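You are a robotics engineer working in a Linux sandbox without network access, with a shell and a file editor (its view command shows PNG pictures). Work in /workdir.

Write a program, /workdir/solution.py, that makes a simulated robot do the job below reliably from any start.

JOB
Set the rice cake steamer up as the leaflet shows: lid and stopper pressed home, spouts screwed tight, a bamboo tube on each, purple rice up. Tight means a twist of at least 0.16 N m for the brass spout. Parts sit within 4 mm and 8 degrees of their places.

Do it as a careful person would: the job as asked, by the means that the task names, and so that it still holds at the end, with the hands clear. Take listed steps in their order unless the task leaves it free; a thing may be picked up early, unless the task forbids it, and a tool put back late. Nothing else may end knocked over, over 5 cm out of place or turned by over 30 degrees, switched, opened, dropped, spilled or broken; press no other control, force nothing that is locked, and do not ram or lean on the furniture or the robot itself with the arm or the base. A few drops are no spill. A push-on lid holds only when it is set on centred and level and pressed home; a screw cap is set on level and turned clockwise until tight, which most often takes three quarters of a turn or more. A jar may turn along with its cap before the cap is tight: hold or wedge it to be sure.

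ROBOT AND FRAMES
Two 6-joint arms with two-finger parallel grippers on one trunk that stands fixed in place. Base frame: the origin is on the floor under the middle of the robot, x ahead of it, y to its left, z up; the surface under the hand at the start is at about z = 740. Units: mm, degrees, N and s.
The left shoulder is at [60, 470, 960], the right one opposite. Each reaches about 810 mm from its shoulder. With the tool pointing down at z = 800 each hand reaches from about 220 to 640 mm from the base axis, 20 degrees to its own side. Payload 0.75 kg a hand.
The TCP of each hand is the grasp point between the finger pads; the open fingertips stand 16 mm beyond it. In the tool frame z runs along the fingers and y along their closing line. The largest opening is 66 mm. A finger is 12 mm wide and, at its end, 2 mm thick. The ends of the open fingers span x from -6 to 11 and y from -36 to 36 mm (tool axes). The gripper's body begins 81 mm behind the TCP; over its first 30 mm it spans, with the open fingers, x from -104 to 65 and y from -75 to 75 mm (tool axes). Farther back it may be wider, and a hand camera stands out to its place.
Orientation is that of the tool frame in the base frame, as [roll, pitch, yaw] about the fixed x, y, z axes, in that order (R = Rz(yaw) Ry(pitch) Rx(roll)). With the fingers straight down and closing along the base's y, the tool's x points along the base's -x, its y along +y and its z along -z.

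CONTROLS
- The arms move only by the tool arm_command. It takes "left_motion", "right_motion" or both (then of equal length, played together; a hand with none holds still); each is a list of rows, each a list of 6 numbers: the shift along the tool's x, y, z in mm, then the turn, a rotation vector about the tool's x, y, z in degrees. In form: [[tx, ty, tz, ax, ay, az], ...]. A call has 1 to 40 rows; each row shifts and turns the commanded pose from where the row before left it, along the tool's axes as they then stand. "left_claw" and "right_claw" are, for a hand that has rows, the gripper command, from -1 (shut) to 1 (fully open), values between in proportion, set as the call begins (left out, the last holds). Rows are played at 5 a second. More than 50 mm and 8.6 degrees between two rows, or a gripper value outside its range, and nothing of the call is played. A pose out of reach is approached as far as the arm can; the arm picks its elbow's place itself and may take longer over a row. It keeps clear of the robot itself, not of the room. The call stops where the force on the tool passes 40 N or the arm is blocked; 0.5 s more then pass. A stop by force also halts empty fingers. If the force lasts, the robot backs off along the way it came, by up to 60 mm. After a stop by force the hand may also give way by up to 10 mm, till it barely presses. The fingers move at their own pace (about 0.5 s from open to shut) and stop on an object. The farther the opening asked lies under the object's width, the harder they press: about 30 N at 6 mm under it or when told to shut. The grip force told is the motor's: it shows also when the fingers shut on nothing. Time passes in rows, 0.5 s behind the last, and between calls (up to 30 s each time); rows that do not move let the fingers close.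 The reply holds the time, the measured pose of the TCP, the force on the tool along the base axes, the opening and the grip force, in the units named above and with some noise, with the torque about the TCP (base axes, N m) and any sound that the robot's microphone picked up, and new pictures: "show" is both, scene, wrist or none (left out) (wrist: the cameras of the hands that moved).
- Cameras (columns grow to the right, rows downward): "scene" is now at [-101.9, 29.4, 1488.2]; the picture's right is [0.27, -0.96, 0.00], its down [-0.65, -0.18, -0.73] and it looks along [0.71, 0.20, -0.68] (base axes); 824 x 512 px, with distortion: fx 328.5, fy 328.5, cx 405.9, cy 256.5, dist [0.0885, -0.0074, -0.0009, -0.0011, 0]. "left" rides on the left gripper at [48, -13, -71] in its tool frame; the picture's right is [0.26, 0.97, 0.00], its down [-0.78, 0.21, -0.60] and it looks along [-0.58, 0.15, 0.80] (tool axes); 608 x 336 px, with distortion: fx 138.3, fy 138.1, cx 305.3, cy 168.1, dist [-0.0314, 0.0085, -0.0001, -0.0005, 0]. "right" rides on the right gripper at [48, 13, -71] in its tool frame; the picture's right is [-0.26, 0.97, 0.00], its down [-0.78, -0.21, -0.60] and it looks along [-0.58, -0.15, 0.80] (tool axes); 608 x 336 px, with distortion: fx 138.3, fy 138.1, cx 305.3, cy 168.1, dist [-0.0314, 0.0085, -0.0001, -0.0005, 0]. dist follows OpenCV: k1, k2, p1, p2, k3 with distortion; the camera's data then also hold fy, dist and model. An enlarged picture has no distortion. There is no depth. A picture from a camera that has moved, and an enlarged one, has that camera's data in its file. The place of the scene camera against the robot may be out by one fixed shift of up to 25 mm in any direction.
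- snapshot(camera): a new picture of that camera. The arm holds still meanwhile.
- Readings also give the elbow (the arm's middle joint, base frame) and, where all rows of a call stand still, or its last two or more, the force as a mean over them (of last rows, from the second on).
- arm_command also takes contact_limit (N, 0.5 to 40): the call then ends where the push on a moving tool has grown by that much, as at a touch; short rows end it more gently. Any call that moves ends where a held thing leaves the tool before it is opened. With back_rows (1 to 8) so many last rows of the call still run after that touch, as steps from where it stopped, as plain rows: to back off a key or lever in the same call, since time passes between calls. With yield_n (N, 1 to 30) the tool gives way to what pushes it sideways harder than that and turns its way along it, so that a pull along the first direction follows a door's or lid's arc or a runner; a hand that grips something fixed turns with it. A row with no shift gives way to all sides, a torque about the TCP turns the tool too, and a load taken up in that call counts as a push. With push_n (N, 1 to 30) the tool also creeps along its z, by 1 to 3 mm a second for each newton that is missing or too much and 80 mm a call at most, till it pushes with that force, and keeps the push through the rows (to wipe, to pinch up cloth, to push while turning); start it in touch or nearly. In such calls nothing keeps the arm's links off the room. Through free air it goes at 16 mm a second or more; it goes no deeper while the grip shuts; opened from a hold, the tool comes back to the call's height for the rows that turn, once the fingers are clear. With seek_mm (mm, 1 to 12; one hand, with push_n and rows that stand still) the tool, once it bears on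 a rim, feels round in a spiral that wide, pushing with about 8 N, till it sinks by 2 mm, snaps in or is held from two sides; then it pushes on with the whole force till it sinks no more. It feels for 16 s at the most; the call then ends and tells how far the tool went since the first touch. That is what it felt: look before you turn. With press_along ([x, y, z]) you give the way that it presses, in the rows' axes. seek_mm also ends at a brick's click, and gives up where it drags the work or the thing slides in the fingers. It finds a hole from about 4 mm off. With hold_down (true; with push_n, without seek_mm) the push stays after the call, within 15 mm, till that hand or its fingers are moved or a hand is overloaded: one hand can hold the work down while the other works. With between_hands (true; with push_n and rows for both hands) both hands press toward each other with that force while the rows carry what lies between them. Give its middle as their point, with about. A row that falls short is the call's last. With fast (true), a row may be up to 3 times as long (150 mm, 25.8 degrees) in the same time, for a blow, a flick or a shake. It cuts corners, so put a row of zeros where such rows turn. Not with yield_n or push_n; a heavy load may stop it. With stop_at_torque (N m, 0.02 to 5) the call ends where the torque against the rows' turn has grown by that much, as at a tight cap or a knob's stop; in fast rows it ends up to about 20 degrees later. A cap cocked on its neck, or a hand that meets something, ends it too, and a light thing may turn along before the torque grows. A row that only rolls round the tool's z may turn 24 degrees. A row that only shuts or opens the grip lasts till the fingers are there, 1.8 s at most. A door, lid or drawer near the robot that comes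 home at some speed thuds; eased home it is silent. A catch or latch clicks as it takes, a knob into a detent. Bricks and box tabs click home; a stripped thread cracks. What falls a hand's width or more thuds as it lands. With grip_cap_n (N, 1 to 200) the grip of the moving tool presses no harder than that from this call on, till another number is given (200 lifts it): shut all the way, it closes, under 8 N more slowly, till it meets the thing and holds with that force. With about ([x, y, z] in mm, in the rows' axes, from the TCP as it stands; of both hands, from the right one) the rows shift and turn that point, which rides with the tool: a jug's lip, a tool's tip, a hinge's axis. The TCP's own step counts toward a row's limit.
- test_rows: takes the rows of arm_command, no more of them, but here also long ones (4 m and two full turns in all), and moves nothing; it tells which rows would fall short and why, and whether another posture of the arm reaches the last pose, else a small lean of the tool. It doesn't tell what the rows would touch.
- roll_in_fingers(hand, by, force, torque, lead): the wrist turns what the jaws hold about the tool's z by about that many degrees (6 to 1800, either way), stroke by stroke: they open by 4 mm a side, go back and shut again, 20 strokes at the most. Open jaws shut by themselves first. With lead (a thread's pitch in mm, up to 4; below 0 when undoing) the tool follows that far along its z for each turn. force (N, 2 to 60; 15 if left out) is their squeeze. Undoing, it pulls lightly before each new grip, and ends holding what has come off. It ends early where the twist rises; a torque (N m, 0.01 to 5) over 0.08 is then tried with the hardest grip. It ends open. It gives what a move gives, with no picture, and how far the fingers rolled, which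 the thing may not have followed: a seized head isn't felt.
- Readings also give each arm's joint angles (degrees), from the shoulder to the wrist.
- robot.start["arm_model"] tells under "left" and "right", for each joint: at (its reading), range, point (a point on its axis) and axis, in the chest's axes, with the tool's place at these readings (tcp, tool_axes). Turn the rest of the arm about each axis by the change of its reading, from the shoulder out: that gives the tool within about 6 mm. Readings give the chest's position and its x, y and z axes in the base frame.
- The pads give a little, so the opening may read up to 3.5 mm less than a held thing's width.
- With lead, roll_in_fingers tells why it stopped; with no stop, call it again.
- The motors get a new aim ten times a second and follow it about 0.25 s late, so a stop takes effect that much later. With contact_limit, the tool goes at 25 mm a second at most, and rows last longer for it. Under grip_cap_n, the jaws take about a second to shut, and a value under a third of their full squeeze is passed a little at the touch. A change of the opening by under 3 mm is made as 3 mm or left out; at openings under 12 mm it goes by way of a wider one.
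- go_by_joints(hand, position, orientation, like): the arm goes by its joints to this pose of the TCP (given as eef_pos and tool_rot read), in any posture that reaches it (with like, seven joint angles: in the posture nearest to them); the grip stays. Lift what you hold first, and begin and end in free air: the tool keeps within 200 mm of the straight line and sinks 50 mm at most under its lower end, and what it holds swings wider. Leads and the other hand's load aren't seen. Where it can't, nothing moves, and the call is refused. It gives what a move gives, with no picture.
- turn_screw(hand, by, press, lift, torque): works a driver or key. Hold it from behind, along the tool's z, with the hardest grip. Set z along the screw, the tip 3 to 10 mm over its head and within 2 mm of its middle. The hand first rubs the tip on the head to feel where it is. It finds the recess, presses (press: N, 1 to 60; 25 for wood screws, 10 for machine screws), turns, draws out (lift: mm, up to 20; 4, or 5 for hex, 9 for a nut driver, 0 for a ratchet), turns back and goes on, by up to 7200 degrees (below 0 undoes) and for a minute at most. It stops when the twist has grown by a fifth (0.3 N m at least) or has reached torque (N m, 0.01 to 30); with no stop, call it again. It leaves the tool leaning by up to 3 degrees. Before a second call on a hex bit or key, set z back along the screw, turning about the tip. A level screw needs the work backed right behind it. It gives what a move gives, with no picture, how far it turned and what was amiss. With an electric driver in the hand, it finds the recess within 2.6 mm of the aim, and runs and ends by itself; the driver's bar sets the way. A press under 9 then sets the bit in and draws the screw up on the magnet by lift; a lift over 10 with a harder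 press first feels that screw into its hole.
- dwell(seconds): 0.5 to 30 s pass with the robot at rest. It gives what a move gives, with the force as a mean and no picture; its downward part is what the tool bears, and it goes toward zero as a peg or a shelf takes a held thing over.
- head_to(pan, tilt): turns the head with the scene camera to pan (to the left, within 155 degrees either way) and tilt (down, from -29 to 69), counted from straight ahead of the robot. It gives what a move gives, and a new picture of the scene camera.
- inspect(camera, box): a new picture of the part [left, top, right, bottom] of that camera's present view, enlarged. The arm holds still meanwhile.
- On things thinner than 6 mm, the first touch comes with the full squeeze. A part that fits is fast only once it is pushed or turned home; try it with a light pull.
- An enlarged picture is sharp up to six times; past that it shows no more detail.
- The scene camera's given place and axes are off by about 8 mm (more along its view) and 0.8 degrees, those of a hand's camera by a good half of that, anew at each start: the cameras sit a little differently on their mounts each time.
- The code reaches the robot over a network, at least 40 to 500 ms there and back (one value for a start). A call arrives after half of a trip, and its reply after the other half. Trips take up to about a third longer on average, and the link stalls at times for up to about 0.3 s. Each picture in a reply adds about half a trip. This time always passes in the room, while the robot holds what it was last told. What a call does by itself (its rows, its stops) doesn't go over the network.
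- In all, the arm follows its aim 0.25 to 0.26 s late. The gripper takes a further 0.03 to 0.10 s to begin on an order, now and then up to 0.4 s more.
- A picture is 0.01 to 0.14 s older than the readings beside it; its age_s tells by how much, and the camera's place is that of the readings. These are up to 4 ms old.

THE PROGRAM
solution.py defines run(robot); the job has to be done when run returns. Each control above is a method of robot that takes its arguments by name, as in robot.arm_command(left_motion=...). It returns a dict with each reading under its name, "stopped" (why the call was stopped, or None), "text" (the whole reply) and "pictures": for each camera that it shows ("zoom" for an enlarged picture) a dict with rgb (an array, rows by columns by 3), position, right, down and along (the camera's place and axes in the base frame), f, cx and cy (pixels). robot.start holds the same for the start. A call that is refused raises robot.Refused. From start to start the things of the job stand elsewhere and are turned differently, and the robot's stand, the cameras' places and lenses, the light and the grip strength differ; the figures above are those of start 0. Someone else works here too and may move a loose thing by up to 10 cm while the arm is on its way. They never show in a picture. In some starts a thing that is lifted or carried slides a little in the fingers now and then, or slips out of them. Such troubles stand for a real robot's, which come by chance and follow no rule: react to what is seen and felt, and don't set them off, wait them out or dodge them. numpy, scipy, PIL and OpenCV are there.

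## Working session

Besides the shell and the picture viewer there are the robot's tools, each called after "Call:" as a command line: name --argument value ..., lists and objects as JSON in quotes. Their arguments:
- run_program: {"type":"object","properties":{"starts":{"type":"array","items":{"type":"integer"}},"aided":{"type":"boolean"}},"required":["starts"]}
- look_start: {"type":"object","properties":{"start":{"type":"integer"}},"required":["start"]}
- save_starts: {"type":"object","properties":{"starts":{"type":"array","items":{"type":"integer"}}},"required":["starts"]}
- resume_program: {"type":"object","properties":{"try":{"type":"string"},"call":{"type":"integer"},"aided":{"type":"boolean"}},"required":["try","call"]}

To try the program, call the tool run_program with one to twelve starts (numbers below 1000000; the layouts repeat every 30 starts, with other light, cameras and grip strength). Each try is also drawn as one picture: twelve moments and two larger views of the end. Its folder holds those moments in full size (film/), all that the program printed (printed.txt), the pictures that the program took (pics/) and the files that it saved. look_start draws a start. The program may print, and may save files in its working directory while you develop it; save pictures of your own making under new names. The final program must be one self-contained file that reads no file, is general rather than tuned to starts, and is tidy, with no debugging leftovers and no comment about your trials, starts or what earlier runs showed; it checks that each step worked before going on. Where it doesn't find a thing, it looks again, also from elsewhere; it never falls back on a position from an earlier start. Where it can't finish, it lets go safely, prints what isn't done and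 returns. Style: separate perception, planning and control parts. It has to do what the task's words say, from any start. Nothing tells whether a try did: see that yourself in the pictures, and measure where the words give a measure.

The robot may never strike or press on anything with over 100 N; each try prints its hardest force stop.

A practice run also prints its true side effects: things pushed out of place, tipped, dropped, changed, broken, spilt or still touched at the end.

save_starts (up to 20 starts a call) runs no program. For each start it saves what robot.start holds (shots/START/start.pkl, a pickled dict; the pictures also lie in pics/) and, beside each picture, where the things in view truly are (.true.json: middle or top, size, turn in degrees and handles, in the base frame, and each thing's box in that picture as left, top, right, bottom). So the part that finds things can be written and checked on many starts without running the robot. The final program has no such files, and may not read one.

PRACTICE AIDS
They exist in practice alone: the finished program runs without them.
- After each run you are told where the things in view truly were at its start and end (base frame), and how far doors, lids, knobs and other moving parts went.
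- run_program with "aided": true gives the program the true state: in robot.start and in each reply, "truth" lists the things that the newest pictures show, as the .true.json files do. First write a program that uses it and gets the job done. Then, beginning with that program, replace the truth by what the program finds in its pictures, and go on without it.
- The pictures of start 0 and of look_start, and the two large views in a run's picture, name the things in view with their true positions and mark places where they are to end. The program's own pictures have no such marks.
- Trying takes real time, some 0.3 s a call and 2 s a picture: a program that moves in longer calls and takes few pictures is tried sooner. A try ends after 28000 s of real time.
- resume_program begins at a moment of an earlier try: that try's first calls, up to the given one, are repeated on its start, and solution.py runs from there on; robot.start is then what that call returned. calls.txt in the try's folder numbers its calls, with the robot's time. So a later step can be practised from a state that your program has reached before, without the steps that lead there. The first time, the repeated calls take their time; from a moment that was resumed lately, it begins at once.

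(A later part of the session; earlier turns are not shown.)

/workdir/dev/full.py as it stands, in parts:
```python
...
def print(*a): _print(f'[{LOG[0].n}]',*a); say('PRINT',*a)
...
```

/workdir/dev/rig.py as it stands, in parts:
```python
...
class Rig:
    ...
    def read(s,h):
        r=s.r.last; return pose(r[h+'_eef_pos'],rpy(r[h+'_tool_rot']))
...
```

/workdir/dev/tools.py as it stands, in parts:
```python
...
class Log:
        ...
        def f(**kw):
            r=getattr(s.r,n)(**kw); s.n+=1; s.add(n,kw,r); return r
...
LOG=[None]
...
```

```bash
cd /workdir; cat src/40_planning.py; cat dev/full.py dev/tools.py dev/build.sh dev/guard.py
```

```text
# ======================================================================== planning

PLATFORM = Block((-400, -640, 0), (190, 640, 835))      # what the arms are mounted on
HALF_WIDTH = 610.0              # the arms stay this near the robot's middle, away from any wall
PALM_MARGIN, FINGER_MARGIN, LOAD_MARGIN = 8.0, 1.0, 2.0
HOVER, LIFT = 50.0, 40.0        # how far the hand stands back from a grasp, and how high a thing is lifted
OVER = 22.0                     # how high a carried thing arrives over the mouth of its place
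PAD_MIDDLE = 3.0                # along the tool's x
UPRIGHT_REACH = 572.0           # from the shoulder, for a hand that points straight down over the lid
ALL_ROUND = np.arange(0, 360, 10)


def tool_down(heading=0.0, tilt=0.0, roll=0.0):
    """Fingers leaning from straight down toward a heading; at roll 0 the camera is underneath."""
    return rz(heading) @ ry(180 - tilt) @ rz(roll)


class Grip:
    """A way to hold a round thing: the height on its axis, its width there, the fingers' angle to the axis
    (0: from its top), the hand's roll, and how far beyond the tool point the axis crosses the pads."""

    def __init__(self, height, width, pitch=0.0, roll=0.0, depth=0.0, spare=14.0, cost=0.0):
        self.height, self.width, self.opening, self.cost = height, width, width + spare, cost
        self.tool = shift(z=height) @ tool_down(0, pitch, roll) @ shift(x=-PAD_MIDDLE, z=-depth)

    def grasps(self, thing):
        """Tool poses in the thing's frame, all round its axis."""
        return rz(bearing(-thing.pose[2, :3]) * (not thing.upright) + ALL_ROUND) @ self.tool


NUT_GRIP = Grip(9, 30, depth=10, spare=11)
GRIPS = {
    LID: [Grip(22 + pitch / 20, 27.4, pitch, depth=8, cost=pitch / 12) for pitch in (0, 15, 30, 45, 55)],
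    CORK: [Grip(22, 28, pitch, roll, 8, cost=pitch / 15 + roll / 180)
           for pitch in (0, 15, 30, 45, 60, 75, 90) for roll in (0, 180)],
    SPOUT: [Grip(25, 21.2, pitch, roll, depth, spare, pitch / 100 + (depth - 7) / 3 + (14 - spare) / 4)
            for depth, spare in ((7, 14), (10, 14), (10, 9)) for pitch in (20, 35, 50, 65, 80, 95, 110)
            for roll in (0, 180)],
    TUBE: [Grip(height, width, pitch, roll, spare=16, cost=abs(pitch - 55) / 30 + (height > 117))
           for height, width in ((100, 36.6), (134, 33)) for pitch in (55, 40, 70, 85, 25, 100) for roll in (0, 180)]}

# Grips that free an awkwardly lying spout, to lay it down elsewhere: by the nut, end to end, or by the nozzle.
FREEING_GRIPS = [Grip(6, 30, pitch, roll, depth, 10, abs(pitch - 102) / 30 + (depth - 9) / 2)
                 for depth in (9, 11.5) for pitch in (102, 85, 120, 135, 68) for roll in (0, 180)] \
    + [Grip(20, 40, 90, roll, depth, 11, 2 + (depth - 9) / 2) for depth in (9, 12) for roll in (90, -90)] \
    + [Grip(25, 21.2, pitch, roll, 9, 10, 1) for pitch in (102, 85, 120) for roll in (0, 180)]


class Place:
    """Poses at which a thing may end, on a base or on the table, and how deep it enters on the way there."""

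    def __init__(self, base, poses, entry=0.0):
        self.base, self.poses, self.entry = base, poses, entry

    @property
    def targets(self):
        return self.poses if self.base is None else self.base.pose @ self.poses

    def only(self, index):
        return Place(self.base, self.poses[index:index + 1], self.entry)

    def offset(self, thing):
        """Where a thing's foot is, from the place, along the base axes."""
        return thing.pose[:3, 3] - self.targets[0, :3, 3]


class Plan:
    """How a hand takes a thing, and to which of a place's poses. With an infinite cost it counts as false."""

    def __init__(self, cost=np.inf, hand=None, thing=None, grip=None, grasp=None, place=None, target=0):
        self.cost, self.hand, self.thing, self.grip, self.grasp = cost, hand, thing, grip, grasp
        self.place, self.target = place, target

    def __bool__(self):
        return bool(np.isfinite(self.cost))

    def __lt__(self, other):
        return self.cost < other.cost


class Planner:
    def __init__(self, world):
        self.world, self.random = world, np.random.default_rng(0)
        self.variety = 0.0      # chance added to the costs, so that a step that failed is tried another way

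    def distance(self, hand, centres, radii, ignore=()):
        """Least distance between a set of balls and the surroundings, for each of many sets."""
        gaps = np.minimum(np.minimum(centres[..., 2] - TABLE, HALF_WIDTH - np.abs(centres[..., 1])), 60.0 + radii)
        for thing in self.world.things:
            if not any(link is hand.held or link in ignore for link in thing.chain):
                near = norm(centres - thing.middle) < thing.kind.size + radii + 70
                if near.any():
                    gaps[near] = np.minimum(gaps[near], thing.distance(centres[near]))
        other = next(h for h in self.world.hands.values() if h is not hand)
        low, high = centres.reshape(-1, 3).min(0), centres.reshape(-1, 3).max(0)
        for centre, radius in zip(*other.balls(other.joints, other.gap)):
            if norm(centre - np.clip(centre, low, high)) < radius + 130:
                gaps = np.minimum(gaps, norm(centres - centre) - radius - 15)
        return (gaps - radii).min(-1)

    def clearance(self, hand, joints, gap, load=None, ignore=()):
        """Room beyond the margins for an arm in many postures; load is a kind and its pose in the tool."""
        room = self.distance(hand, *hand.balls(joints), ignore) - PALM_MARGIN
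        palm, palm_radii = hand.balls(joints, limbs=False)
        column = np.maximum(norm(palm[..., :2] - shoulder(hand.side)[:2]) - 75, palm[..., 2] - 1020)
        room = np.minimum(room, (np.minimum(column, PLATFORM.distance(palm)) - palm_radii).min(-1) - PALM_MARGIN)
        tools, parts = hand.pose_at(joints), [(np.eye(4), finger_balls(gap), FINGER_MARGIN)]
        for T, balls, margin in parts + ([] if load is None else [(load[1], load[0].balls(), LOAD_MARGIN)]):
            room = np.minimum(room, self.distance(hand, apply(tools @ T, balls[:, :3]), balls[:, 3], ignore) - margin)
        return room

    def cost(self, hand, tools, gap, ignore=(), margin=0.0):
        """Cost of each of many short sequences of tool poses; infinite where one cannot be done."""
        joints = hand.joints_for(tools)
        room = joint_room(joints).min(1) - min(margin, 0)
        reachable = (room > 0) & (np.abs(np.diff(joints, axis=1)).max((1, 2), initial=0) < 35)
        costs = np.full(len(tools), np.inf)
        if reachable.any():
            joints, room = joints[reachable], room[reachable]
            free = self.clearance(hand, joints, gap, ignore=ignore).min(1) - margin
            costs[reachable] = np.where(free > 0, 0, np.inf) + 3 * np.exp(-np.maximum(free, 0) / 4) \
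                + 2 * np.exp(-room / 8) + np.abs(joints[:, 0, [3, 5]]).sum(1) / 200
        return costs

    def picking_costs(self, hand, tools, gap, ignore=()):
        ways = [tools @ shift(z=-HOVER), tools @ shift(z=-HOVER / 2), tools,
                shift(z=LIFT / 2) @ tools, shift(z=LIFT) @ tools]
        return self.cost(hand, np.stack(ways, 1), gap, ignore)

    def placing_costs(self, hand, tools, gap, entry, ignore=(), margin=0.0):
        ways = [shift(z=entry + OVER) @ tools, shift(z=entry / 2 + OVER / 2) @ tools, tools,
                tools @ shift(z=-HOVER / 2), tools @ shift(z=-HOVER)]
        return self.cost(hand, np.stack(ways, 1), gap, ignore, margin)

    def plan(self, hand, thing, place=None, grips=None, ignore=()):
        """The cheapest grasp with which a thing can be taken and then put at a place."""
        best = Plan()
        for grip in grips or GRIPS[thing.kind]:
            if grip.cost >= best.cost:
                continue
            grasps = grip.grasps(thing)
            costs = self.picking_costs(hand, thing.pose @ grasps, grip.opening, ignore)
            costs += grip.cost + self.variety * (self.random.random(len(costs)) + self.random.random())
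            grasps, costs = grasps[costs < best.cost], costs[None, costs < best.cost]
            if place is not None and len(grasps):
                tools = (place.targets[:, None] @ grasps).reshape(-1, 4, 4)
                _, first, index = np.unique(tools.round(2).reshape(-1, 16), True, True, axis=0)
                moved = [thing.chain[-1] if thing.fitted else thing, *ignore]
                placing = self.placing_costs(hand, tools[first], grip.opening, place.entry, moved)
                costs = costs + placing[index].reshape(len(place.poses), -1)
            if len(grasps):
                target, grasp = np.unravel_index(costs.argmin(), costs.shape)
                best = min(best, Plan(costs.min(), hand, thing, grip, grasps[grasp], place, target))
        return best

    def next_move(self, hand, things, place, grips=None):
        """A plan that takes one of some things to a place, or else one that clears the way for that."""
        tubes = [tube for tube in self.world.all(TUBE) if not tube.fitted and tube not in things]
        for count in range(len(tubes) + 1):
            options = []
            for aside in itertools.combinations(tubes, count):
                plan = min(self.plan(hand, thing, place, grips, aside) for thing in things) \
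                    or min(self.lay_better(hand, thing, place, aside) for thing in things)
                options += [(plan, aside)] if plan else []
            for plan, aside in sorted(options, key=lambda option: option[0].cost + 5 * (option[0].place is not place)):
                move = min(self.clear_away(tube, plan, aside) for tube in aside) if aside else plan
                if move:
                    return move
        return Plan()

    def lay_better(self, hand, thing, place, ignore):
        """A plan that moves a thing to where it can be taken to its place from."""
        grips = FREEING_GRIPS if thing.kind is SPOUT and not thing.upright else None
        if thing.kind is LID or not self.plan(hand, thing, None, grips, ignore):
            return Plan()
        targets = self.aside(hand, thing, thing.pose, ignore=ignore)
        if not thing.upright:
            facing = bearing(targets[:, :3, 2]) - bearing(shoulder(hand.side) - targets[:, :3, 3])
            targets = targets[np.abs(wrap(facing)) < 125]
        return self.move_so_that(hand, thing, targets, grips, ignore, lambda: self.plan(hand, thing, place, None, ignore))

    def clear_away(self, tube, plan, aside):
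        """A plan that moves a tube out of the way of another plan."""
        avoid = [spout.middle for spout in self.world.all(SPOUT) if spout.parent is None]
        avoid += list(apply(plan.thing.pose @ plan.grasp, on_axis(-90, -180)))
        others = [other for other in aside if other is not tube]
        targets = self.aside(plan.hand, tube, tube.pose, avoid)
        return self.move_so_that(plan.hand, tube, targets, None, (),
                                 lambda: self.plan(plan.hand, plan.thing, plan.place, [plan.grip], others))

    def move_so_that(self, hand, thing, targets, grips, ignore, sequel):
        """A plan that moves a thing to one of some targets, after which the sequel has a plan too."""
        for _ in range(8):
            plan = self.plan(hand, thing, Place(None, targets), grips, ignore) if len(targets) else Plan()
            if not plan:
                break
            target, was = targets[plan.target], (thing.T, thing.parent)
            thing.T, thing.parent = target, None
            possible = sequel()
            thing.T, thing.parent = was
            same = norm(apply(targets, on_axis(thing.kind.height / 2))[:, 0] - apply(target, on_axis(thing.kind.height / 2))) < 5
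            if possible:
                plan.place = Place(None, targets[same] if thing.upright else target[None])
                return plan
            targets = targets[~same]
        return Plan()

    def aside(self, hand, thing, rest, avoid=(), ignore=()):
        """Poses at free spots in which a thing rests as it does at another pose."""
        middle = apply(rest, on_axis(thing.kind.height / 2))[0]
        standing = abs(rest[2, 2]) > 0.9 or thing.kind.lying is None
        level = thing.kind.height / 2 if standing else thing.kind.lying[1]
        spots = self.free_spots(hand, thing, thing.kind.radius if standing else thing.kind.size, avoid, ignore)
        return (shift(*spots.T)[:, None] @ rz(ALL_ROUND[::2]) @ shift(*(level * UP - middle)) @ rest).reshape(-1, 4, 4)

    def viewpoint(self, hand, point):
        """A tool pose, well clear of everything, from which the hand's camera sees a point; or None."""
        headings, tilts, aside = combinations(np.arange(0, 360, 20), [0, 20, 40], [20, 90, 160])
        tools = shift(*point) @ tool_down(headings, tilts) @ shift(x=aside, z=-230.0)
        costs = self.cost(hand, tools[:, None], FULL_GAP, margin=35) + np.abs(aside - 90) / 100 + tilts / 50
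        costs += self.variety * self.random.random(len(costs))
        around = point + apply(rz(np.arange(0, 360, 45)), [[20, 0, 10]])[:, 0]
        for i in np.flatnonzero(np.isfinite(costs)):
            eye = (tools[i] @ hand.camera.T)[:3, 3]
            costs[i] += 5 * np.any([thing.hides(around, eye) for thing in self.world.all(TUBE, BOILER)], 0).mean()
        return tools[costs.argmin()] if np.isfinite(costs.min()) else None

    def inside_table(self, spots):
        """How far some places lie inside the part of the table that the trays and the boiler prove to be there."""
        known = [apply(tray.pose, np.array(combinations([-120, 120], [-135, 135], [0])).T)
                 for tray in self.world.all(*FLAT)]
        known += [boiler.middle + 75 * rz(ALL_ROUND)[:, :3, 0] for boiler in self.world.all(BOILER)]
        sides = ConvexHull(np.vstack(known)[:, :2]).equations
        return -(spots[:, :2] @ sides[:, :2].T + sides[:, 2]).max(1)

    def free_spots(self, hand, thing, radius, avoid, ignore, count=8):
        """Level places with room all round where a thing can be put aside, if it can be, far from some points."""
        spots = self.world.floor(floor_grid(15))
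        spots = spots[(self.inside_table(spots) > 25) & (spots[:, 2] < TABLE + 10)]
        costs = np.abs(norm(spots[:, :2] - shoulder(hand.side)[:2]) - 430) / 100
        for other in self.world.things:
            if other is not thing and other not in ignore:
                room = other.distance(spots + 40 * UP if other.kind is BOILER else spots + 10 * UP) - radius
                if other.kind in FLAT:
                    room = np.min([piece.distance(apply(inv(other.pose), spots + 8 * UP))
                                   for piece in other.kind.pieces if type(piece) is not Block], 0) - radius + 15
                costs += np.where(room > 22, 0, np.inf) + 3 * np.exp(-room / 40) * (other.kind not in FLAT)
        for point in avoid:
            costs += 8 * np.exp(-(norm(spots[:, :2] - point[:2]) / 100) ** 2)
        chosen = []
        for i in np.argsort(costs)[:np.isfinite(costs).sum()]:
            if len(chosen) < count and all(norm(spots[i] - s) > 35 for s in chosen):
                chosen.append(spots[i])
        return np.reshape(chosen, (-1, 3))

    def boiler_move(self, studs):
        """The shortest free slide of the boiler that brings the studs into the left arm's reach, and its cost."""
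        boiler, moves = self.world.one(BOILER), floor_grid(6, (-150, -150), (151, 151))
        far = norm(studs[:, None, :2] + moves - shoulder("left")[:2]).max(0)
        ends = np.c_[boiler.middle[:2] + moves, np.full(len(moves), TABLE + 8)]
        costs = norm(moves) / 40 + np.maximum(far - UPRIGHT_REACH + 10, 0) / 3 \
            + np.maximum(norm((ends - shoulder("right"))[:, :2]) - 670, 0) / 20 \
            + np.maximum(60 - self.inside_table(ends), 0) / 2
        start = ends[norm(moves).argmin()]
        for other in self.world.things:
            if boiler not in other.chain and other.kind is not LID:
                needed = min(BOILER.radius + (10 if other.kind in FLAT else 50), other.distance(start[None])[0] - 1)
                for share in (0.5, 1.0):
                    costs[other.distance(start + share * (ends - start)) < needed] = np.inf
        return moves[costs.argmin()], costs.min()

    def route(self, hand, goal, gap, margin=12.0):
        """A free path in joint space from where the arm is to a goal."""
        start = hand.joints
        load = None if hand.held is None else (hand.held.kind, inv(hand.pose) @ hand.held.pose)
        ends = np.maximum(self.clearance(hand, np.array([start, goal]), gap, load), -10)
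        routes = [[]] + [[raised(start, a), raised(goal, b)]
                         for a, b in sorted(zip(*combinations([0, 7, 15, 25, 35], [0, 7, 15, 25, 35])), key=sum)[1:]]
        routes += [[raised(start, a), raised(start + (goal - start) * self.random.random(6), c)
                    + self.random.normal(0, 15, 6), raised(goal, b)] for a, b, c in self.random.uniform(0, 35, (80, 3))]
        for vias in routes:
            path = subdivide(np.array([start, *np.clip(np.reshape(vias, (-1, 6)), *JOINT_RANGE.T), goal]))
            tools = hand.pose_at(path)
            away = [norm(tools[:, :3, 3] - end) + 100 * norm(tools[:, :3, 0] - x)
                    for end, x in zip(tools[[0, -1], :3, 3], tools[[0, -1], :3, 0])]
            needed = np.minimum(margin, np.minimum(*[end - 2 + 0.15 * way for end, way in zip(ends, away)]))
            if load is not None and load[0] is not SPOUT:
                leans = lean(tools @ load[1])
                if leans.max() > max(leans[0], leans[-1]) + 25:
                    continue
            if np.all(self.clearance(hand, path, gap, load) >= needed):
                return path
        raise Setback(f"no free path for the {hand.side} arm")


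def raised(joints, degrees):
    """The same posture with the arm swung up at the shoulder and the tool's lean about kept."""
    swung = joints + [0, -degrees, 0, 0, 0, 0]
    wrist = ry(degrees) @ rz(joints[3]) @ ry(joints[4]) @ rz(joints[5])
    level = np.r_[swung[:3], bearing(wrist[:3, 2]), lean(wrist), bearing(wrist[2, :3] * [-1, 1, 1])]
    return level if joint_room(level) > 0 and np.abs(level - swung).max() < 70 else swung


def subdivide(corners):
    """Joint postures along a path, close enough together to check and to follow."""
    legs = [np.linspace(a, b, 2 + int(np.max(np.abs(b - a) / [1.5, 1.5, 2, 4, 4, 6])))[1:]
            for a, b in zip(corners[:-1], corners[1:])]
    return np.vstack([corners[:1], *legs])
def brief(w):
    return ' '.join(f"{t.kind.name[:3]}{np.round(t.middle).astype(int).tolist()}l{lean(t.pose):.0f}{'F' if t.fitted else ''}".replace(' ','') for t in w.things)
def wrapm(cls,name,after=None,before=None):
    f=getattr(cls,name)
    def g(s,*a,**k):
        if before: before(s,*a,**k)
        r=f(s,*a,**k)
        if after: after(s,r,*a,**k)
        return r
    setattr(cls,name,g)
_print=print
def print(*a): _print(f'[{LOG[0].n}]',*a); say('PRINT',*a)
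def off(s,place,thing=None): return np.round(place.offset(thing or s.hand.held),1)
wrapm(Job,'advance',before=lambda s: (say('STEP real %.0f'%(time.time()-T0),brief(s.world)),checkpoint('job',s)))
wrapm(Job,'take_stock',after=lambda s,r: say('STOCK',brief(s.world)))
wrapm(Worker,'take',before=lambda s,p: say('TAKE',s.side,p.thing.kind.name,p.thing.middle,f"cost {p.cost:.1f} pitch {180-lean(p.grip.tool):.0f} roll {int(p.grip.tool[2,0]>0)} h {p.grip.height} aux {p.place is not None and p.place.base is None}"),after=lambda s,r,p: say('TOOK gap',s.hand.gap))
wrapm(Worker,'check_hold',after=lambda s,r: (say('HOLD',np.round(apply(s.in_hand(),on_axis(s.grip.height))[0],1),'axis',np.round(s.in_hand()[:3,2],2)),versus(s.world,[s.hand.held])))
wrapm(Worker,'bring',after=lambda s,r,p: say('BROUGHT',off(s,r),'lean %.1f'%lean(s.hand.held.pose),'q',np.round(s.hand.joints)))
wrapm(Worker,'lower',after=lambda s,r,p,h: say('LOWERED to',h,off(s,p),'F',s.arm.reading('force')))
wrapm(Worker,'insert',after=lambda s,r,p,*a: say('INSERTED',off(s,p)))
wrapm(Arm,'stir',after=lambda s,r,*a: state(s,'STIR'))
wrapm(Arm,'roll_to',after=lambda s,r,*a,**k: state(s,f'ROLL {s.hand.posture.q[5]:.1f} {bool(r)}'))
wrapm(Arm,'swivel',after=lambda s,r,p,rolls,*a,**k: len(rolls)==2 and state(s,f'TIGHTEN {s.hand.posture.q[5]:.1f} lag {s.aim[5]-s.hand.posture.q[5]:.2f}'))
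wrapm(World,'seat',before=lambda s,t,p: (say('SEAT',t.kind.name,np.round(p.offset(t),1),'lean %.1f'%lean(t.pose)),versus(s,[t,p.base])))
wrapm(Worker,'sight',after=lambda s,r,t,*a: versus(s.world,[t]))
T0=time.time(); _sig.alarm(2400)
_run=run
def run(robot):
    LOG[0]=robot=Log(robot)
    try:
        if RESUME: job=restore(robot.r,RESUME); job.run()
        else: _run(robot)
    except Exception: say(traceback.format_exc()); raise
    say('END real %.0f'%(time.time()-T0))
RESUME=None

# ---------------------------------------------------------------- development only
import pickle, time, traceback
np.set_printoptions(precision=2, suppress=True, linewidth=200)
class Log:
    def __init__(s,robot):
        s.r=robot; s.n=0; s.Refused=robot.Refused; s.start=robot.start; s.truth={}; s.t=0; s.add('start',{},robot.start)
    def add(s,n,kw,r):
        d={k:v for k,v in r.items() if k!='pictures'}
        d['pictures']={k:{a:b for a,b in v.items() if a!='rgb'} for k,v in (r.get('pictures') or {}).items()}
        if r.get('truth') and r.get('pictures'): s.truth=r['truth']
        s.t=r.get('t',s.t)
        with open('log.pkl','ab') as f: pickle.dump((n,kw,d),f)
        if 'left_eef_pos' in r:
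            e=extra(r)
            if e: say('   reply:',e[:300])
    def __getattr__(s,n):
        def f(**kw):
            r=getattr(s.r,n)(**kw); s.n+=1; s.add(n,kw,r); return r
        return f
LOG=[None]
def extra(r):
    ks=('t:','left_','right_','chest','head pan','left joints','right joints')
    return ' | '.join(l for l in r['text'].split('\n') if l and not l.startswith(ks))
def say(*a):
    with open('debug.txt','a') as f: print(f'[{LOG[0].n} {LOG[0].t:.0f}s]' if LOG[0] else '',*a,file=f)
NAMES={'steamer boiler':(BOILER,52.5),'steamer lid':(LID,20),'cork stopper':(CORK,14.5),'brass spout':(SPOUT,20),'bamboo tube':(TUBE,75),'green tray':(GREEN_TRAY,11),'blue tray':(BLUE_TRAY,7)}
def truth_pose(o):
    k,h=NAMES[o['name']]; return k,shift(*o['centre'])@rz(o['yaw'])@ry(o['tilt'] if o['tilt']>3 else 0)@shift(z=-h)
def versus(world,things=None):
    out=[]
    for t in things or world.things:
        c=[o for o in LOG[0].truth if o['name'] in NAMES and NAMES[o['name']][0] is t.kind]
        if c:
            o=min(c,key=lambda o:norm(np.array(o['centre'])-t.middle)); out.append(f"{t.kind.name} true {o['centre']} y{o['yaw']:.0f} t{o['tilt']} err {np.round(t.middle-o['centre'],1)} lean {lean(t.pose):.1f}")
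    say('   vs',' | '.join(out))
_Match=Match
PICS=[True]
class Match(_Match):
    def __init__(s,view,kinds,poses,spread,blockers):
        super().__init__(view,kinds,poses,spread,blockers)
        say('   match',' '.join(f"{k.name}:{sc:.2f}/{len(o)} d{np.round(s.steps[6*i:6*i+6],1)}" for i,(k,sc,o) in enumerate(zip(kinds,s.scores,s.outlines))))
        if PICS[0]:
            im=(255*(view.rgb/255)**.75).astype(np.uint8)
            for i,o in enumerate(s.outlines):
                if len(o):
                    for T,c in ((poses[i],(255,80,255)),(s.pose(i),(0,255,255) if s.scores[i]>World.GOOD_FIT else (255,0,0))):
                        for u,v in np.round(o.at(T)[0]).astype(int):
                            if 0<=u<im.shape[1] and 0<=v<im.shape[0]: im[v,u]=c
            cv2.putText(im,' '.join(f'{k.name}:{x:.2f}' for k,x in zip(kinds,s.scores)),(2,im.shape[0]-4),0,.45,(255,255,0))
            cv2.imwrite(f'm{LOG[0].n:04d}.png',im[...,::-1])
def state(arm,label='',T=None):
    h=arm.hand; e='' if T is None else f'err {np.round(h.pose[:3,3]-T[:3,3],1)} {np.round(to_step(h.pose@inv(T))[3:],1)}'
    say(label,arm.side[0],np.round(h.pose[:3,3],1),e,'F',arm.reading('force'),'T',arm.reading('ft_torque'),'gap',h.gap,arm.reading('grip_force'))
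_follow=Arm.follow
def follow(s,path,*a,**k):
    try: _follow(s,path,*a,**k)
    finally: state(s,' follow',s.hand.pose_at(path[-1]))
Arm.follow=follow
_press=Arm.press
def press(s,T,force,*a,**k):
    r=_press(s,T,force,*a,**k); state(s,f' press {np.round(force,1)}',T); return r
Arm.press=press
class _P(pickle.Pickler):
    def persistent_id(s,o):
        if isinstance(o,Log): return 'robot'
        if isinstance(o,type) and globals().get(o.__name__) is o: return 'g:'+o.__name__
        if isinstance(o,Kind):
            for n,v in globals().items():
                if v is o: return 'g:'+n
    def reducer_override(s,o):
        c=type(o)
        if globals().get(c.__name__) is c and c.__module__==Log.__module__ and not isinstance(o,BaseException): return (object.__new__,(c,),o.__dict__)
        return NotImplemented
class _U(pickle.Unpickler):
    def persistent_load(s,i): return LOG[0] if i=='robot' else globals()[i[2:]]
def checkpoint(name,obj):
    with open(f'ck_{name}_{LOG[0].n}.pkl','wb') as f: _P(f).dump(obj)
    say('CHECKPOINT',name)
def restore(robot,path):
    LOG[0]=Log(robot); LOG[0].n=int(path.rsplit('_',1)[1][:-4])
    with open('/workdir/runs/'+path,'rb') as f: return _U(f).load()
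#!/bin/bash
# build.sh [dev files...]: with arguments, a development build with watchdog and logging
cd /workdir
if [ $# -eq 0 ]; then cat src/*.py > solution.py; else cat dev/guard.py src/*.py dev/tools.py $(for f in "$@"; do echo dev/$f; done) > solution.py; fi
python3 -m py_compile solution.py && echo built
import signal as _sig
def _late(*a): raise SystemExit('development watchdog: real-time budget used up')
_sig.signal(_sig.SIGALRM,_late); _sig.alarm(600)
```

```bash
cd /workdir; cat /tmp/scr.txt | tail -12; pkill -f dev/p2.py; dev/build.sh full.py
```

```text
31:1 Ms 16s
94:1 Ms 13s
125:1 Ms 16s
157:1  12s
188:1 Ms 16s
253:1 Ms 9s
284:1 Mt Ms 23s
315:1 Ms 16s
347:1 Ms 11s
378:1 Mt FAIL no way to take the spout [ 659. -210.  753.] -45 20s
31:2  7s
94:2 Ms 10s
built
```

Call:
run_program --starts '[95,47]' --aided true

```text
start 95: the program crashed; ended at 7 s after 3 calls; force stops 0; side effects: none; picture: runs/019_start95/film.png
truly, at the start (base frame, mm): steamer boiler middle [476.0, 39.0, 792.0], turned -6.0 degrees; bamboo tube middle [581.0, -181.0, 819.0], turned 88.0 degrees; bamboo tube middle [512.0, -344.0, 819.0], turned -48.0 degrees; bamboo tube middle [631.0, -261.0, 819.0], turned 91.0 degrees; steamer lid middle [406.0, 363.0, 765.0], turned 74.0 degrees; cork stopper middle [532.0, 322.0, 758.0], turned -97.0 degrees; brass spout middle [456.0, -177.0, 764.0], turned 88.0 degrees; brass spout middle [434.0, -228.0, 757.0], turned 49.0 degrees; brass spout middle [451.0, -317.0, 764.0], turned 88.0 degrees; green tray middle [519.0, -249.0, 751.0], turned -92.0 degrees
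truly, at the end (base frame, mm): steamer boiler middle [476.0, 39.0, 792.0], turned -6.0 degrees; bamboo tube middle [581.0, -181.0, 819.0], turned 88.0 degrees; bamboo tube middle [512.0, -344.0, 819.0], turned -48.0 degrees; bamboo tube middle [631.0, -261.0, 819.0], turned 91.0 degrees; steamer lid middle [406.0, 363.0, 765.0], turned 74.0 degrees; cork stopper middle [532.0, 322.0, 758.0], turned -97.0 degrees; brass spout middle [456.0, -177.0, 764.0], turned 88.0 degrees; brass spout middle [434.0, -228.0, 757.0], turned 49.0 degrees; brass spout middle [451.0, -317.0, 764.0], turned 88.0 degrees; blue tray middle [461.0, 358.0, 747.0], turned -96.0 degrees; green tray middle [519.0, -249.0, 751.0], turned -92.0 degrees
Traceback (most recent call last):
  File "solution.py", line 2257, in run
    else: _run(robot)
          ~~~~^^^^^^^
  File "solution.py", line 2143, in run
    Job(robot).run()
    ~~~~~~~~~~~~~~^^
  File "solution.py", line 1955, in run
    self.take_stock()
    ~~~~~~~~~~~~~~~^^
  File "solution.py", line 2232, in g
    r=f(s,*a,**k)
  File "solution.py", line 2021, in take_stock
    worker.withdraw()
    ~~~~~~~~~~~~~~~^^
  File "solution.py", line 1712, in withdraw
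    self.park()
    ~~~~~~~~~^^
  File "solution.py", line 1698, in park
    self.travel(T)
    ~~~~~~~~~~~^^^
  File "solution.py", line 1674, in travel
    self.arm.follow(self.route(T, gap), gap=gap)
    ~~~~~~~~~~~~~~~^^^^^^^^^^^^^^^^^^^^^^^^^^^^^
  File "solution.py", line 2201, in follow
    finally: state(s,' follow',s.hand.pose_at(path[-1]))
             ~~~~~^^^^^^^^^^^^^^^^^^^^^^^^^^^^^^^^^^^^^^
  File "solution.py", line 2197, in state
    say(label,arm.side[0],np.round(h.pose[:3,3],1),e,'F',arm.reading('force'),'T',arm.reading('ft_torque'),'gap',h.gap,arm.reading('grip_force'))
    ~~~^^^^^^^^^^^^^^^^^^^^^^^^^^^^^^^^^^^^^^^^^^^^^^^^^^^^^^^^^^^^^^^^^^^^^^^^^^^^^^^^^^^^^^^^^^^^^^^^^^^^^^^^^^^^^^^^^^^^^^^^^^^^^^^^^^^^^^^^^^
  File "solution.py", line 2169, in say
    with open('debug.txt','a') as f: print(f'[{LOG[0].n} {LOG[0].t:.0f}s]' if LOG[0] else '',*a,file=f)
                                     ~~~~~^^^^^^^^^^^^^^^^^^^^^^^^^^^^^^^^^^^^^^^^^^^^^^^^^^^^^^^^^^^^^
TypeError: print() got an unexpected keyword argument 'file'

During handling of the above exception, another exception occurred:

Traceback (most recent call last):
  File "solution.py", line 2258, in run
    except Exception: say(traceback.format_exc()); raise
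                      ~~~^^^^^^^^^^^^^^^^^^^^^^^^
  File "solution.py", line 2169, in say
    with open('debug.txt','a') as f: print(f'[{LOG[0].n} {LOG[0].t:.0f}s]' if LOG[0] else '',*a,file=f)
                                     ~~~~~^^^^^^^^^^^^^^^^^^^^^^^^^^^^^^^^^^^^^^^^^^^^^^^^^^^^^^^^^^^^^
TypeError: print() got an unexpected keyword argument 'file'

start 47: the program crashed; ended at 6 s after 3 calls; force stops 0; side effects: none; picture: runs/019_start47/film.png
truly, at the start (base frame, mm): steamer boiler middle [436.0, 77.0, 792.0], turned 160.0 degrees; bamboo tube middle [490.0, -134.0, 819.0], turned 83.0 degrees; bamboo tube middle [396.0, -179.0, 819.0], turned 116.0 degrees; bamboo tube middle [592.0, -203.0, 815.0], turned -88.0 degrees; steamer lid middle [403.0, 402.0, 764.0], turned -172.0 degrees; cork stopper middle [527.0, 333.0, 758.0], turned 84.0 degrees; brass spout middle [366.0, -118.0, 764.0], turned 83.0 degrees; brass spout middle [445.0, -301.0, 757.0], turned -174.0 degrees; brass spout middle [327.0, -245.0, 757.0], turned -26.0 degrees; green tray middle [422.0, -196.0, 751.0], turned -97.0 degrees; blue tray middle [444.0, 382.0, 747.0], turned -96.0 degrees; leaflet middle [735.0, 186.0, 873.0], turned -83.0 degrees
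truly, at the end (base frame, mm): steamer boiler middle [436.0, 77.0, 792.0], turned 160.0 degrees; bamboo tube middle [490.0, -134.0, 819.0], turned 83.0 degrees; bamboo tube middle [396.0, -179.0, 819.0], turned 116.0 degrees; bamboo tube middle [592.0, -203.0, 815.0], turned -88.0 degrees; steamer lid middle [403.0, 402.0, 764.0], turned -172.0 degrees; cork stopper middle [527.0, 333.0, 758.0], turned 84.0 degrees; brass spout middle [366.0, -118.0, 764.0], turned 83.0 degrees; brass spout middle [445.0, -301.0, 757.0], turned -174.0 degrees; brass spout middle [327.0, -245.0, 757.0], turned -26.0 degrees; green tray middle [422.0, -196.0, 751.0], turned -97.0 degrees; blue tray middle [444.0, 382.0, 747.0], turned -96.0 degrees
Traceback (most recent call last):
  File "solution.py", line 2257, in run
    else: _run(robot)
          ~~~~^^^^^^^
  File "solution.py", line 2143, in run
    Job(robot).run()
    ~~~~~~~~~~~~~~^^
  File "solution.py", line 1955, in run
    self.take_stock()
    ~~~~~~~~~~~~~~~^^
  File "solution.py", line 2232, in g
    r=f(s,*a,**k)
  File "solution.py", line 2021, in take_stock
    worker.withdraw()
    ~~~~~~~~~~~~~~~^^
  File "solution.py", line 1712, in withdraw
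    self.park()
    ~~~~~~~~~^^
  File "solution.py", line 1698, in park
    self.travel(T)
    ~~~~~~~~~~~^^^
  File "solution.py", line 1674, in travel
    self.arm.follow(self.route(T, gap), gap=gap)
    ~~~~~~~~~~~~~~~^^^^^^^^^^^^^^^^^^^^^^^^^^^^^
  File "solution.py", line 2201, in follow
    finally: state(s,' follow',s.hand.pose_at(path[-1]))
             ~~~~~^^^^^^^^^^^^^^^^^^^^^^^^^^^^^^^^^^^^^^
  File "solution.py", line 2197, in state
    say(label,arm.side[0],np.round(h.pose[:3,3],1),e,'F',arm.reading('force'),'T',arm.reading('ft_torque'),'gap',h.gap,arm.reading('grip_force'))
    ~~~^^^^^^^^^^^^^^^^^^^^^^^^^^^^^^^^^^^^^^^^^^^^^^^^^^^^^^^^^^^^^^^^^^^^^^^^^^^^^^^^^^^^^^^^^^^^^^^^^^^^^^^^^^^^^^^^^^^^^^^^^^^^^^^^^^^^^^^^^^
  File "solution.py", line 2169, in say
    with open('debug.txt','a') as f: print(f'[{LOG[0].n} {LOG[0].t:.0f}s]' if LOG[0] else '',*a,file=f)
                                     ~~~~~^^^^^^^^^^^^^^^^^^^^^^^^^^^^^^^^^^^^^^^^^^^^^^^^^^^^^^^^^^^^^
TypeError: print() got an unexpected keyword argument 'file'

During handling of the above exception, another exception occurred:

Traceback (most recent call last):
  File "solution.py", line 2258, in run
    except Exception: say(traceback.format_exc()); raise
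                      ~~~^^^^^^^^^^^^^^^^^^^^^^^^
  File "solution.py", line 2169, in say
    with open('debug.txt','a') as f: print(f'[{LOG[0].n} {LOG[0].t:.0f}s]' if LOG[0] else '',*a,file=f)
                                     ~~~~~^^^^^^^^^^^^^^^^^^^^^^^^^^^^^^^^^^^^^^^^^^^^^^^^^^^^^^^^^^^^^
TypeError: print() got an unexpected keyword argument 'file'
```

```bash
cd /workdir; python3 - <<'E'
s=open('dev/tools.py').read()
s=s.replace("""with open('debug.txt','a') as f: print(f'[{LOG[0].n} {LOG[0].t:.0f}s]' if LOG[0] else '',*a,file=f)""","""with open('debug.txt','a') as f: f.write(' '.join(map(str,[f'[{LOG[0].n} {LOG[0].t:.0f}s]' if LOG[0] else '',*a]))+'\\n')""")
open('dev/tools.py','w').write(s)
s=open('dev/full.py').read()
s=s.replace("RESUME=None","Job.MOST_SETBACKS=2\nRESUME=None")
open('dev/full.py','w').write(s)
E
dev/build.sh full.py
```

```text
built
```

Call:
run_program --starts '[95,47]' --aided true

```text
start 95: the program ran to its end; ended at 1321 s after 589 calls; force stops 0; side effects: none; picture: runs/020_start95/film.png
truly, at the start (base frame, mm): steamer boiler middle [476.0, 39.0, 792.0], turned -6.0 degrees; bamboo tube middle [581.0, -181.0, 819.0], turned 88.0 degrees; bamboo tube middle [512.0, -344.0, 819.0], turned -48.0 degrees; bamboo tube middle [631.0, -261.0, 819.0], turned 91.0 degrees; steamer lid middle [406.0, 363.0, 765.0], turned 74.0 degrees; cork stopper middle [532.0, 322.0, 758.0], turned -97.0 degrees; brass spout middle [456.0, -177.0, 764.0], turned 88.0 degrees; brass spout middle [434.0, -228.0, 757.0], turned 49.0 degrees; brass spout middle [451.0, -317.0, 764.0], turned 88.0 degrees; green tray middle [519.0, -249.0, 751.0], turned -92.0 degrees
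truly, at the end (base frame, mm): steamer boiler middle [416.0, 104.0, 793.0], turned -9.0 degrees; bamboo tube middle [374.0, 139.0, 937.0], turned 149.0 degrees; bamboo tube middle [468.0, 122.0, 936.0], turned 62.0 degrees; bamboo tube middle [407.0, 49.0, 936.0], turned 151.0 degrees; steamer lid middle [416.0, 104.0, 857.0], turned -70.0 degrees; cork stopper middle [416.0, 104.0, 880.0], turned -127.0 degrees; brass spout middle [468.0, 123.0, 869.0], turned 122.0 degrees; brass spout middle [407.0, 49.0, 869.0], turned -140.0 degrees; brass spout middle [374.0, 139.0, 870.0], turned -117.0 degrees; blue tray middle [461.0, 358.0, 747.0], turned -96.0 degrees; green tray middle [519.0, -249.0, 751.0], turned -92.0 degrees
[589] The steamer is set up.

start 47: the program ran to its end; ended at 1123 s after 502 calls; force stops 0; side effects: none; picture: runs/020_start47/film.png
truly, at the start (base frame, mm): steamer boiler middle [436.0, 77.0, 792.0], turned 160.0 degrees; bamboo tube middle [490.0, -134.0, 819.0], turned 83.0 degrees; bamboo tube middle [396.0, -179.0, 819.0], turned 116.0 degrees; bamboo tube middle [592.0, -203.0, 815.0], turned -88.0 degrees; steamer lid middle [403.0, 402.0, 764.0], turned -172.0 degrees; cork stopper middle [527.0, 333.0, 758.0], turned 84.0 degrees; brass spout middle [366.0, -118.0, 764.0], turned 83.0 degrees; brass spout middle [445.0, -301.0, 757.0], turned -174.0 degrees; brass spout middle [327.0, -245.0, 757.0], turned -26.0 degrees; green tray middle [422.0, -196.0, 751.0], turned -97.0 degrees; blue tray middle [444.0, 382.0, 747.0], turned -96.0 degrees; leaflet middle [735.0, 186.0, 873.0], turned -83.0 degrees
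truly, at the end (base frame, mm): steamer boiler middle [417.0, 94.0, 793.0], turned 155.0 degrees; bamboo tube middle [388.0, 140.0, 936.0], turned 146.0 degrees; bamboo tube middle [472.0, 95.0, 937.0], turned 67.0 degrees; bamboo tube middle [391.0, 45.0, 936.0], turned -56.0 degrees; steamer lid middle [417.0, 94.0, 857.0], turned 152.0 degrees; cork stopper middle [417.0, 94.0, 880.0], turned 55.0 degrees; brass spout middle [472.0, 96.0, 870.0], turned -13.0 degrees; brass spout middle [391.0, 45.0, 869.0], turned 178.0 degrees; brass spout middle [388.0, 141.0, 869.0], turned -144.0 degrees; blue tray middle [444.0, 382.0, 747.0], turned -96.0 degrees; green tray middle [418.0, -199.0, 751.0], turned -97.0 degrees
[502] The steamer is set up.
```

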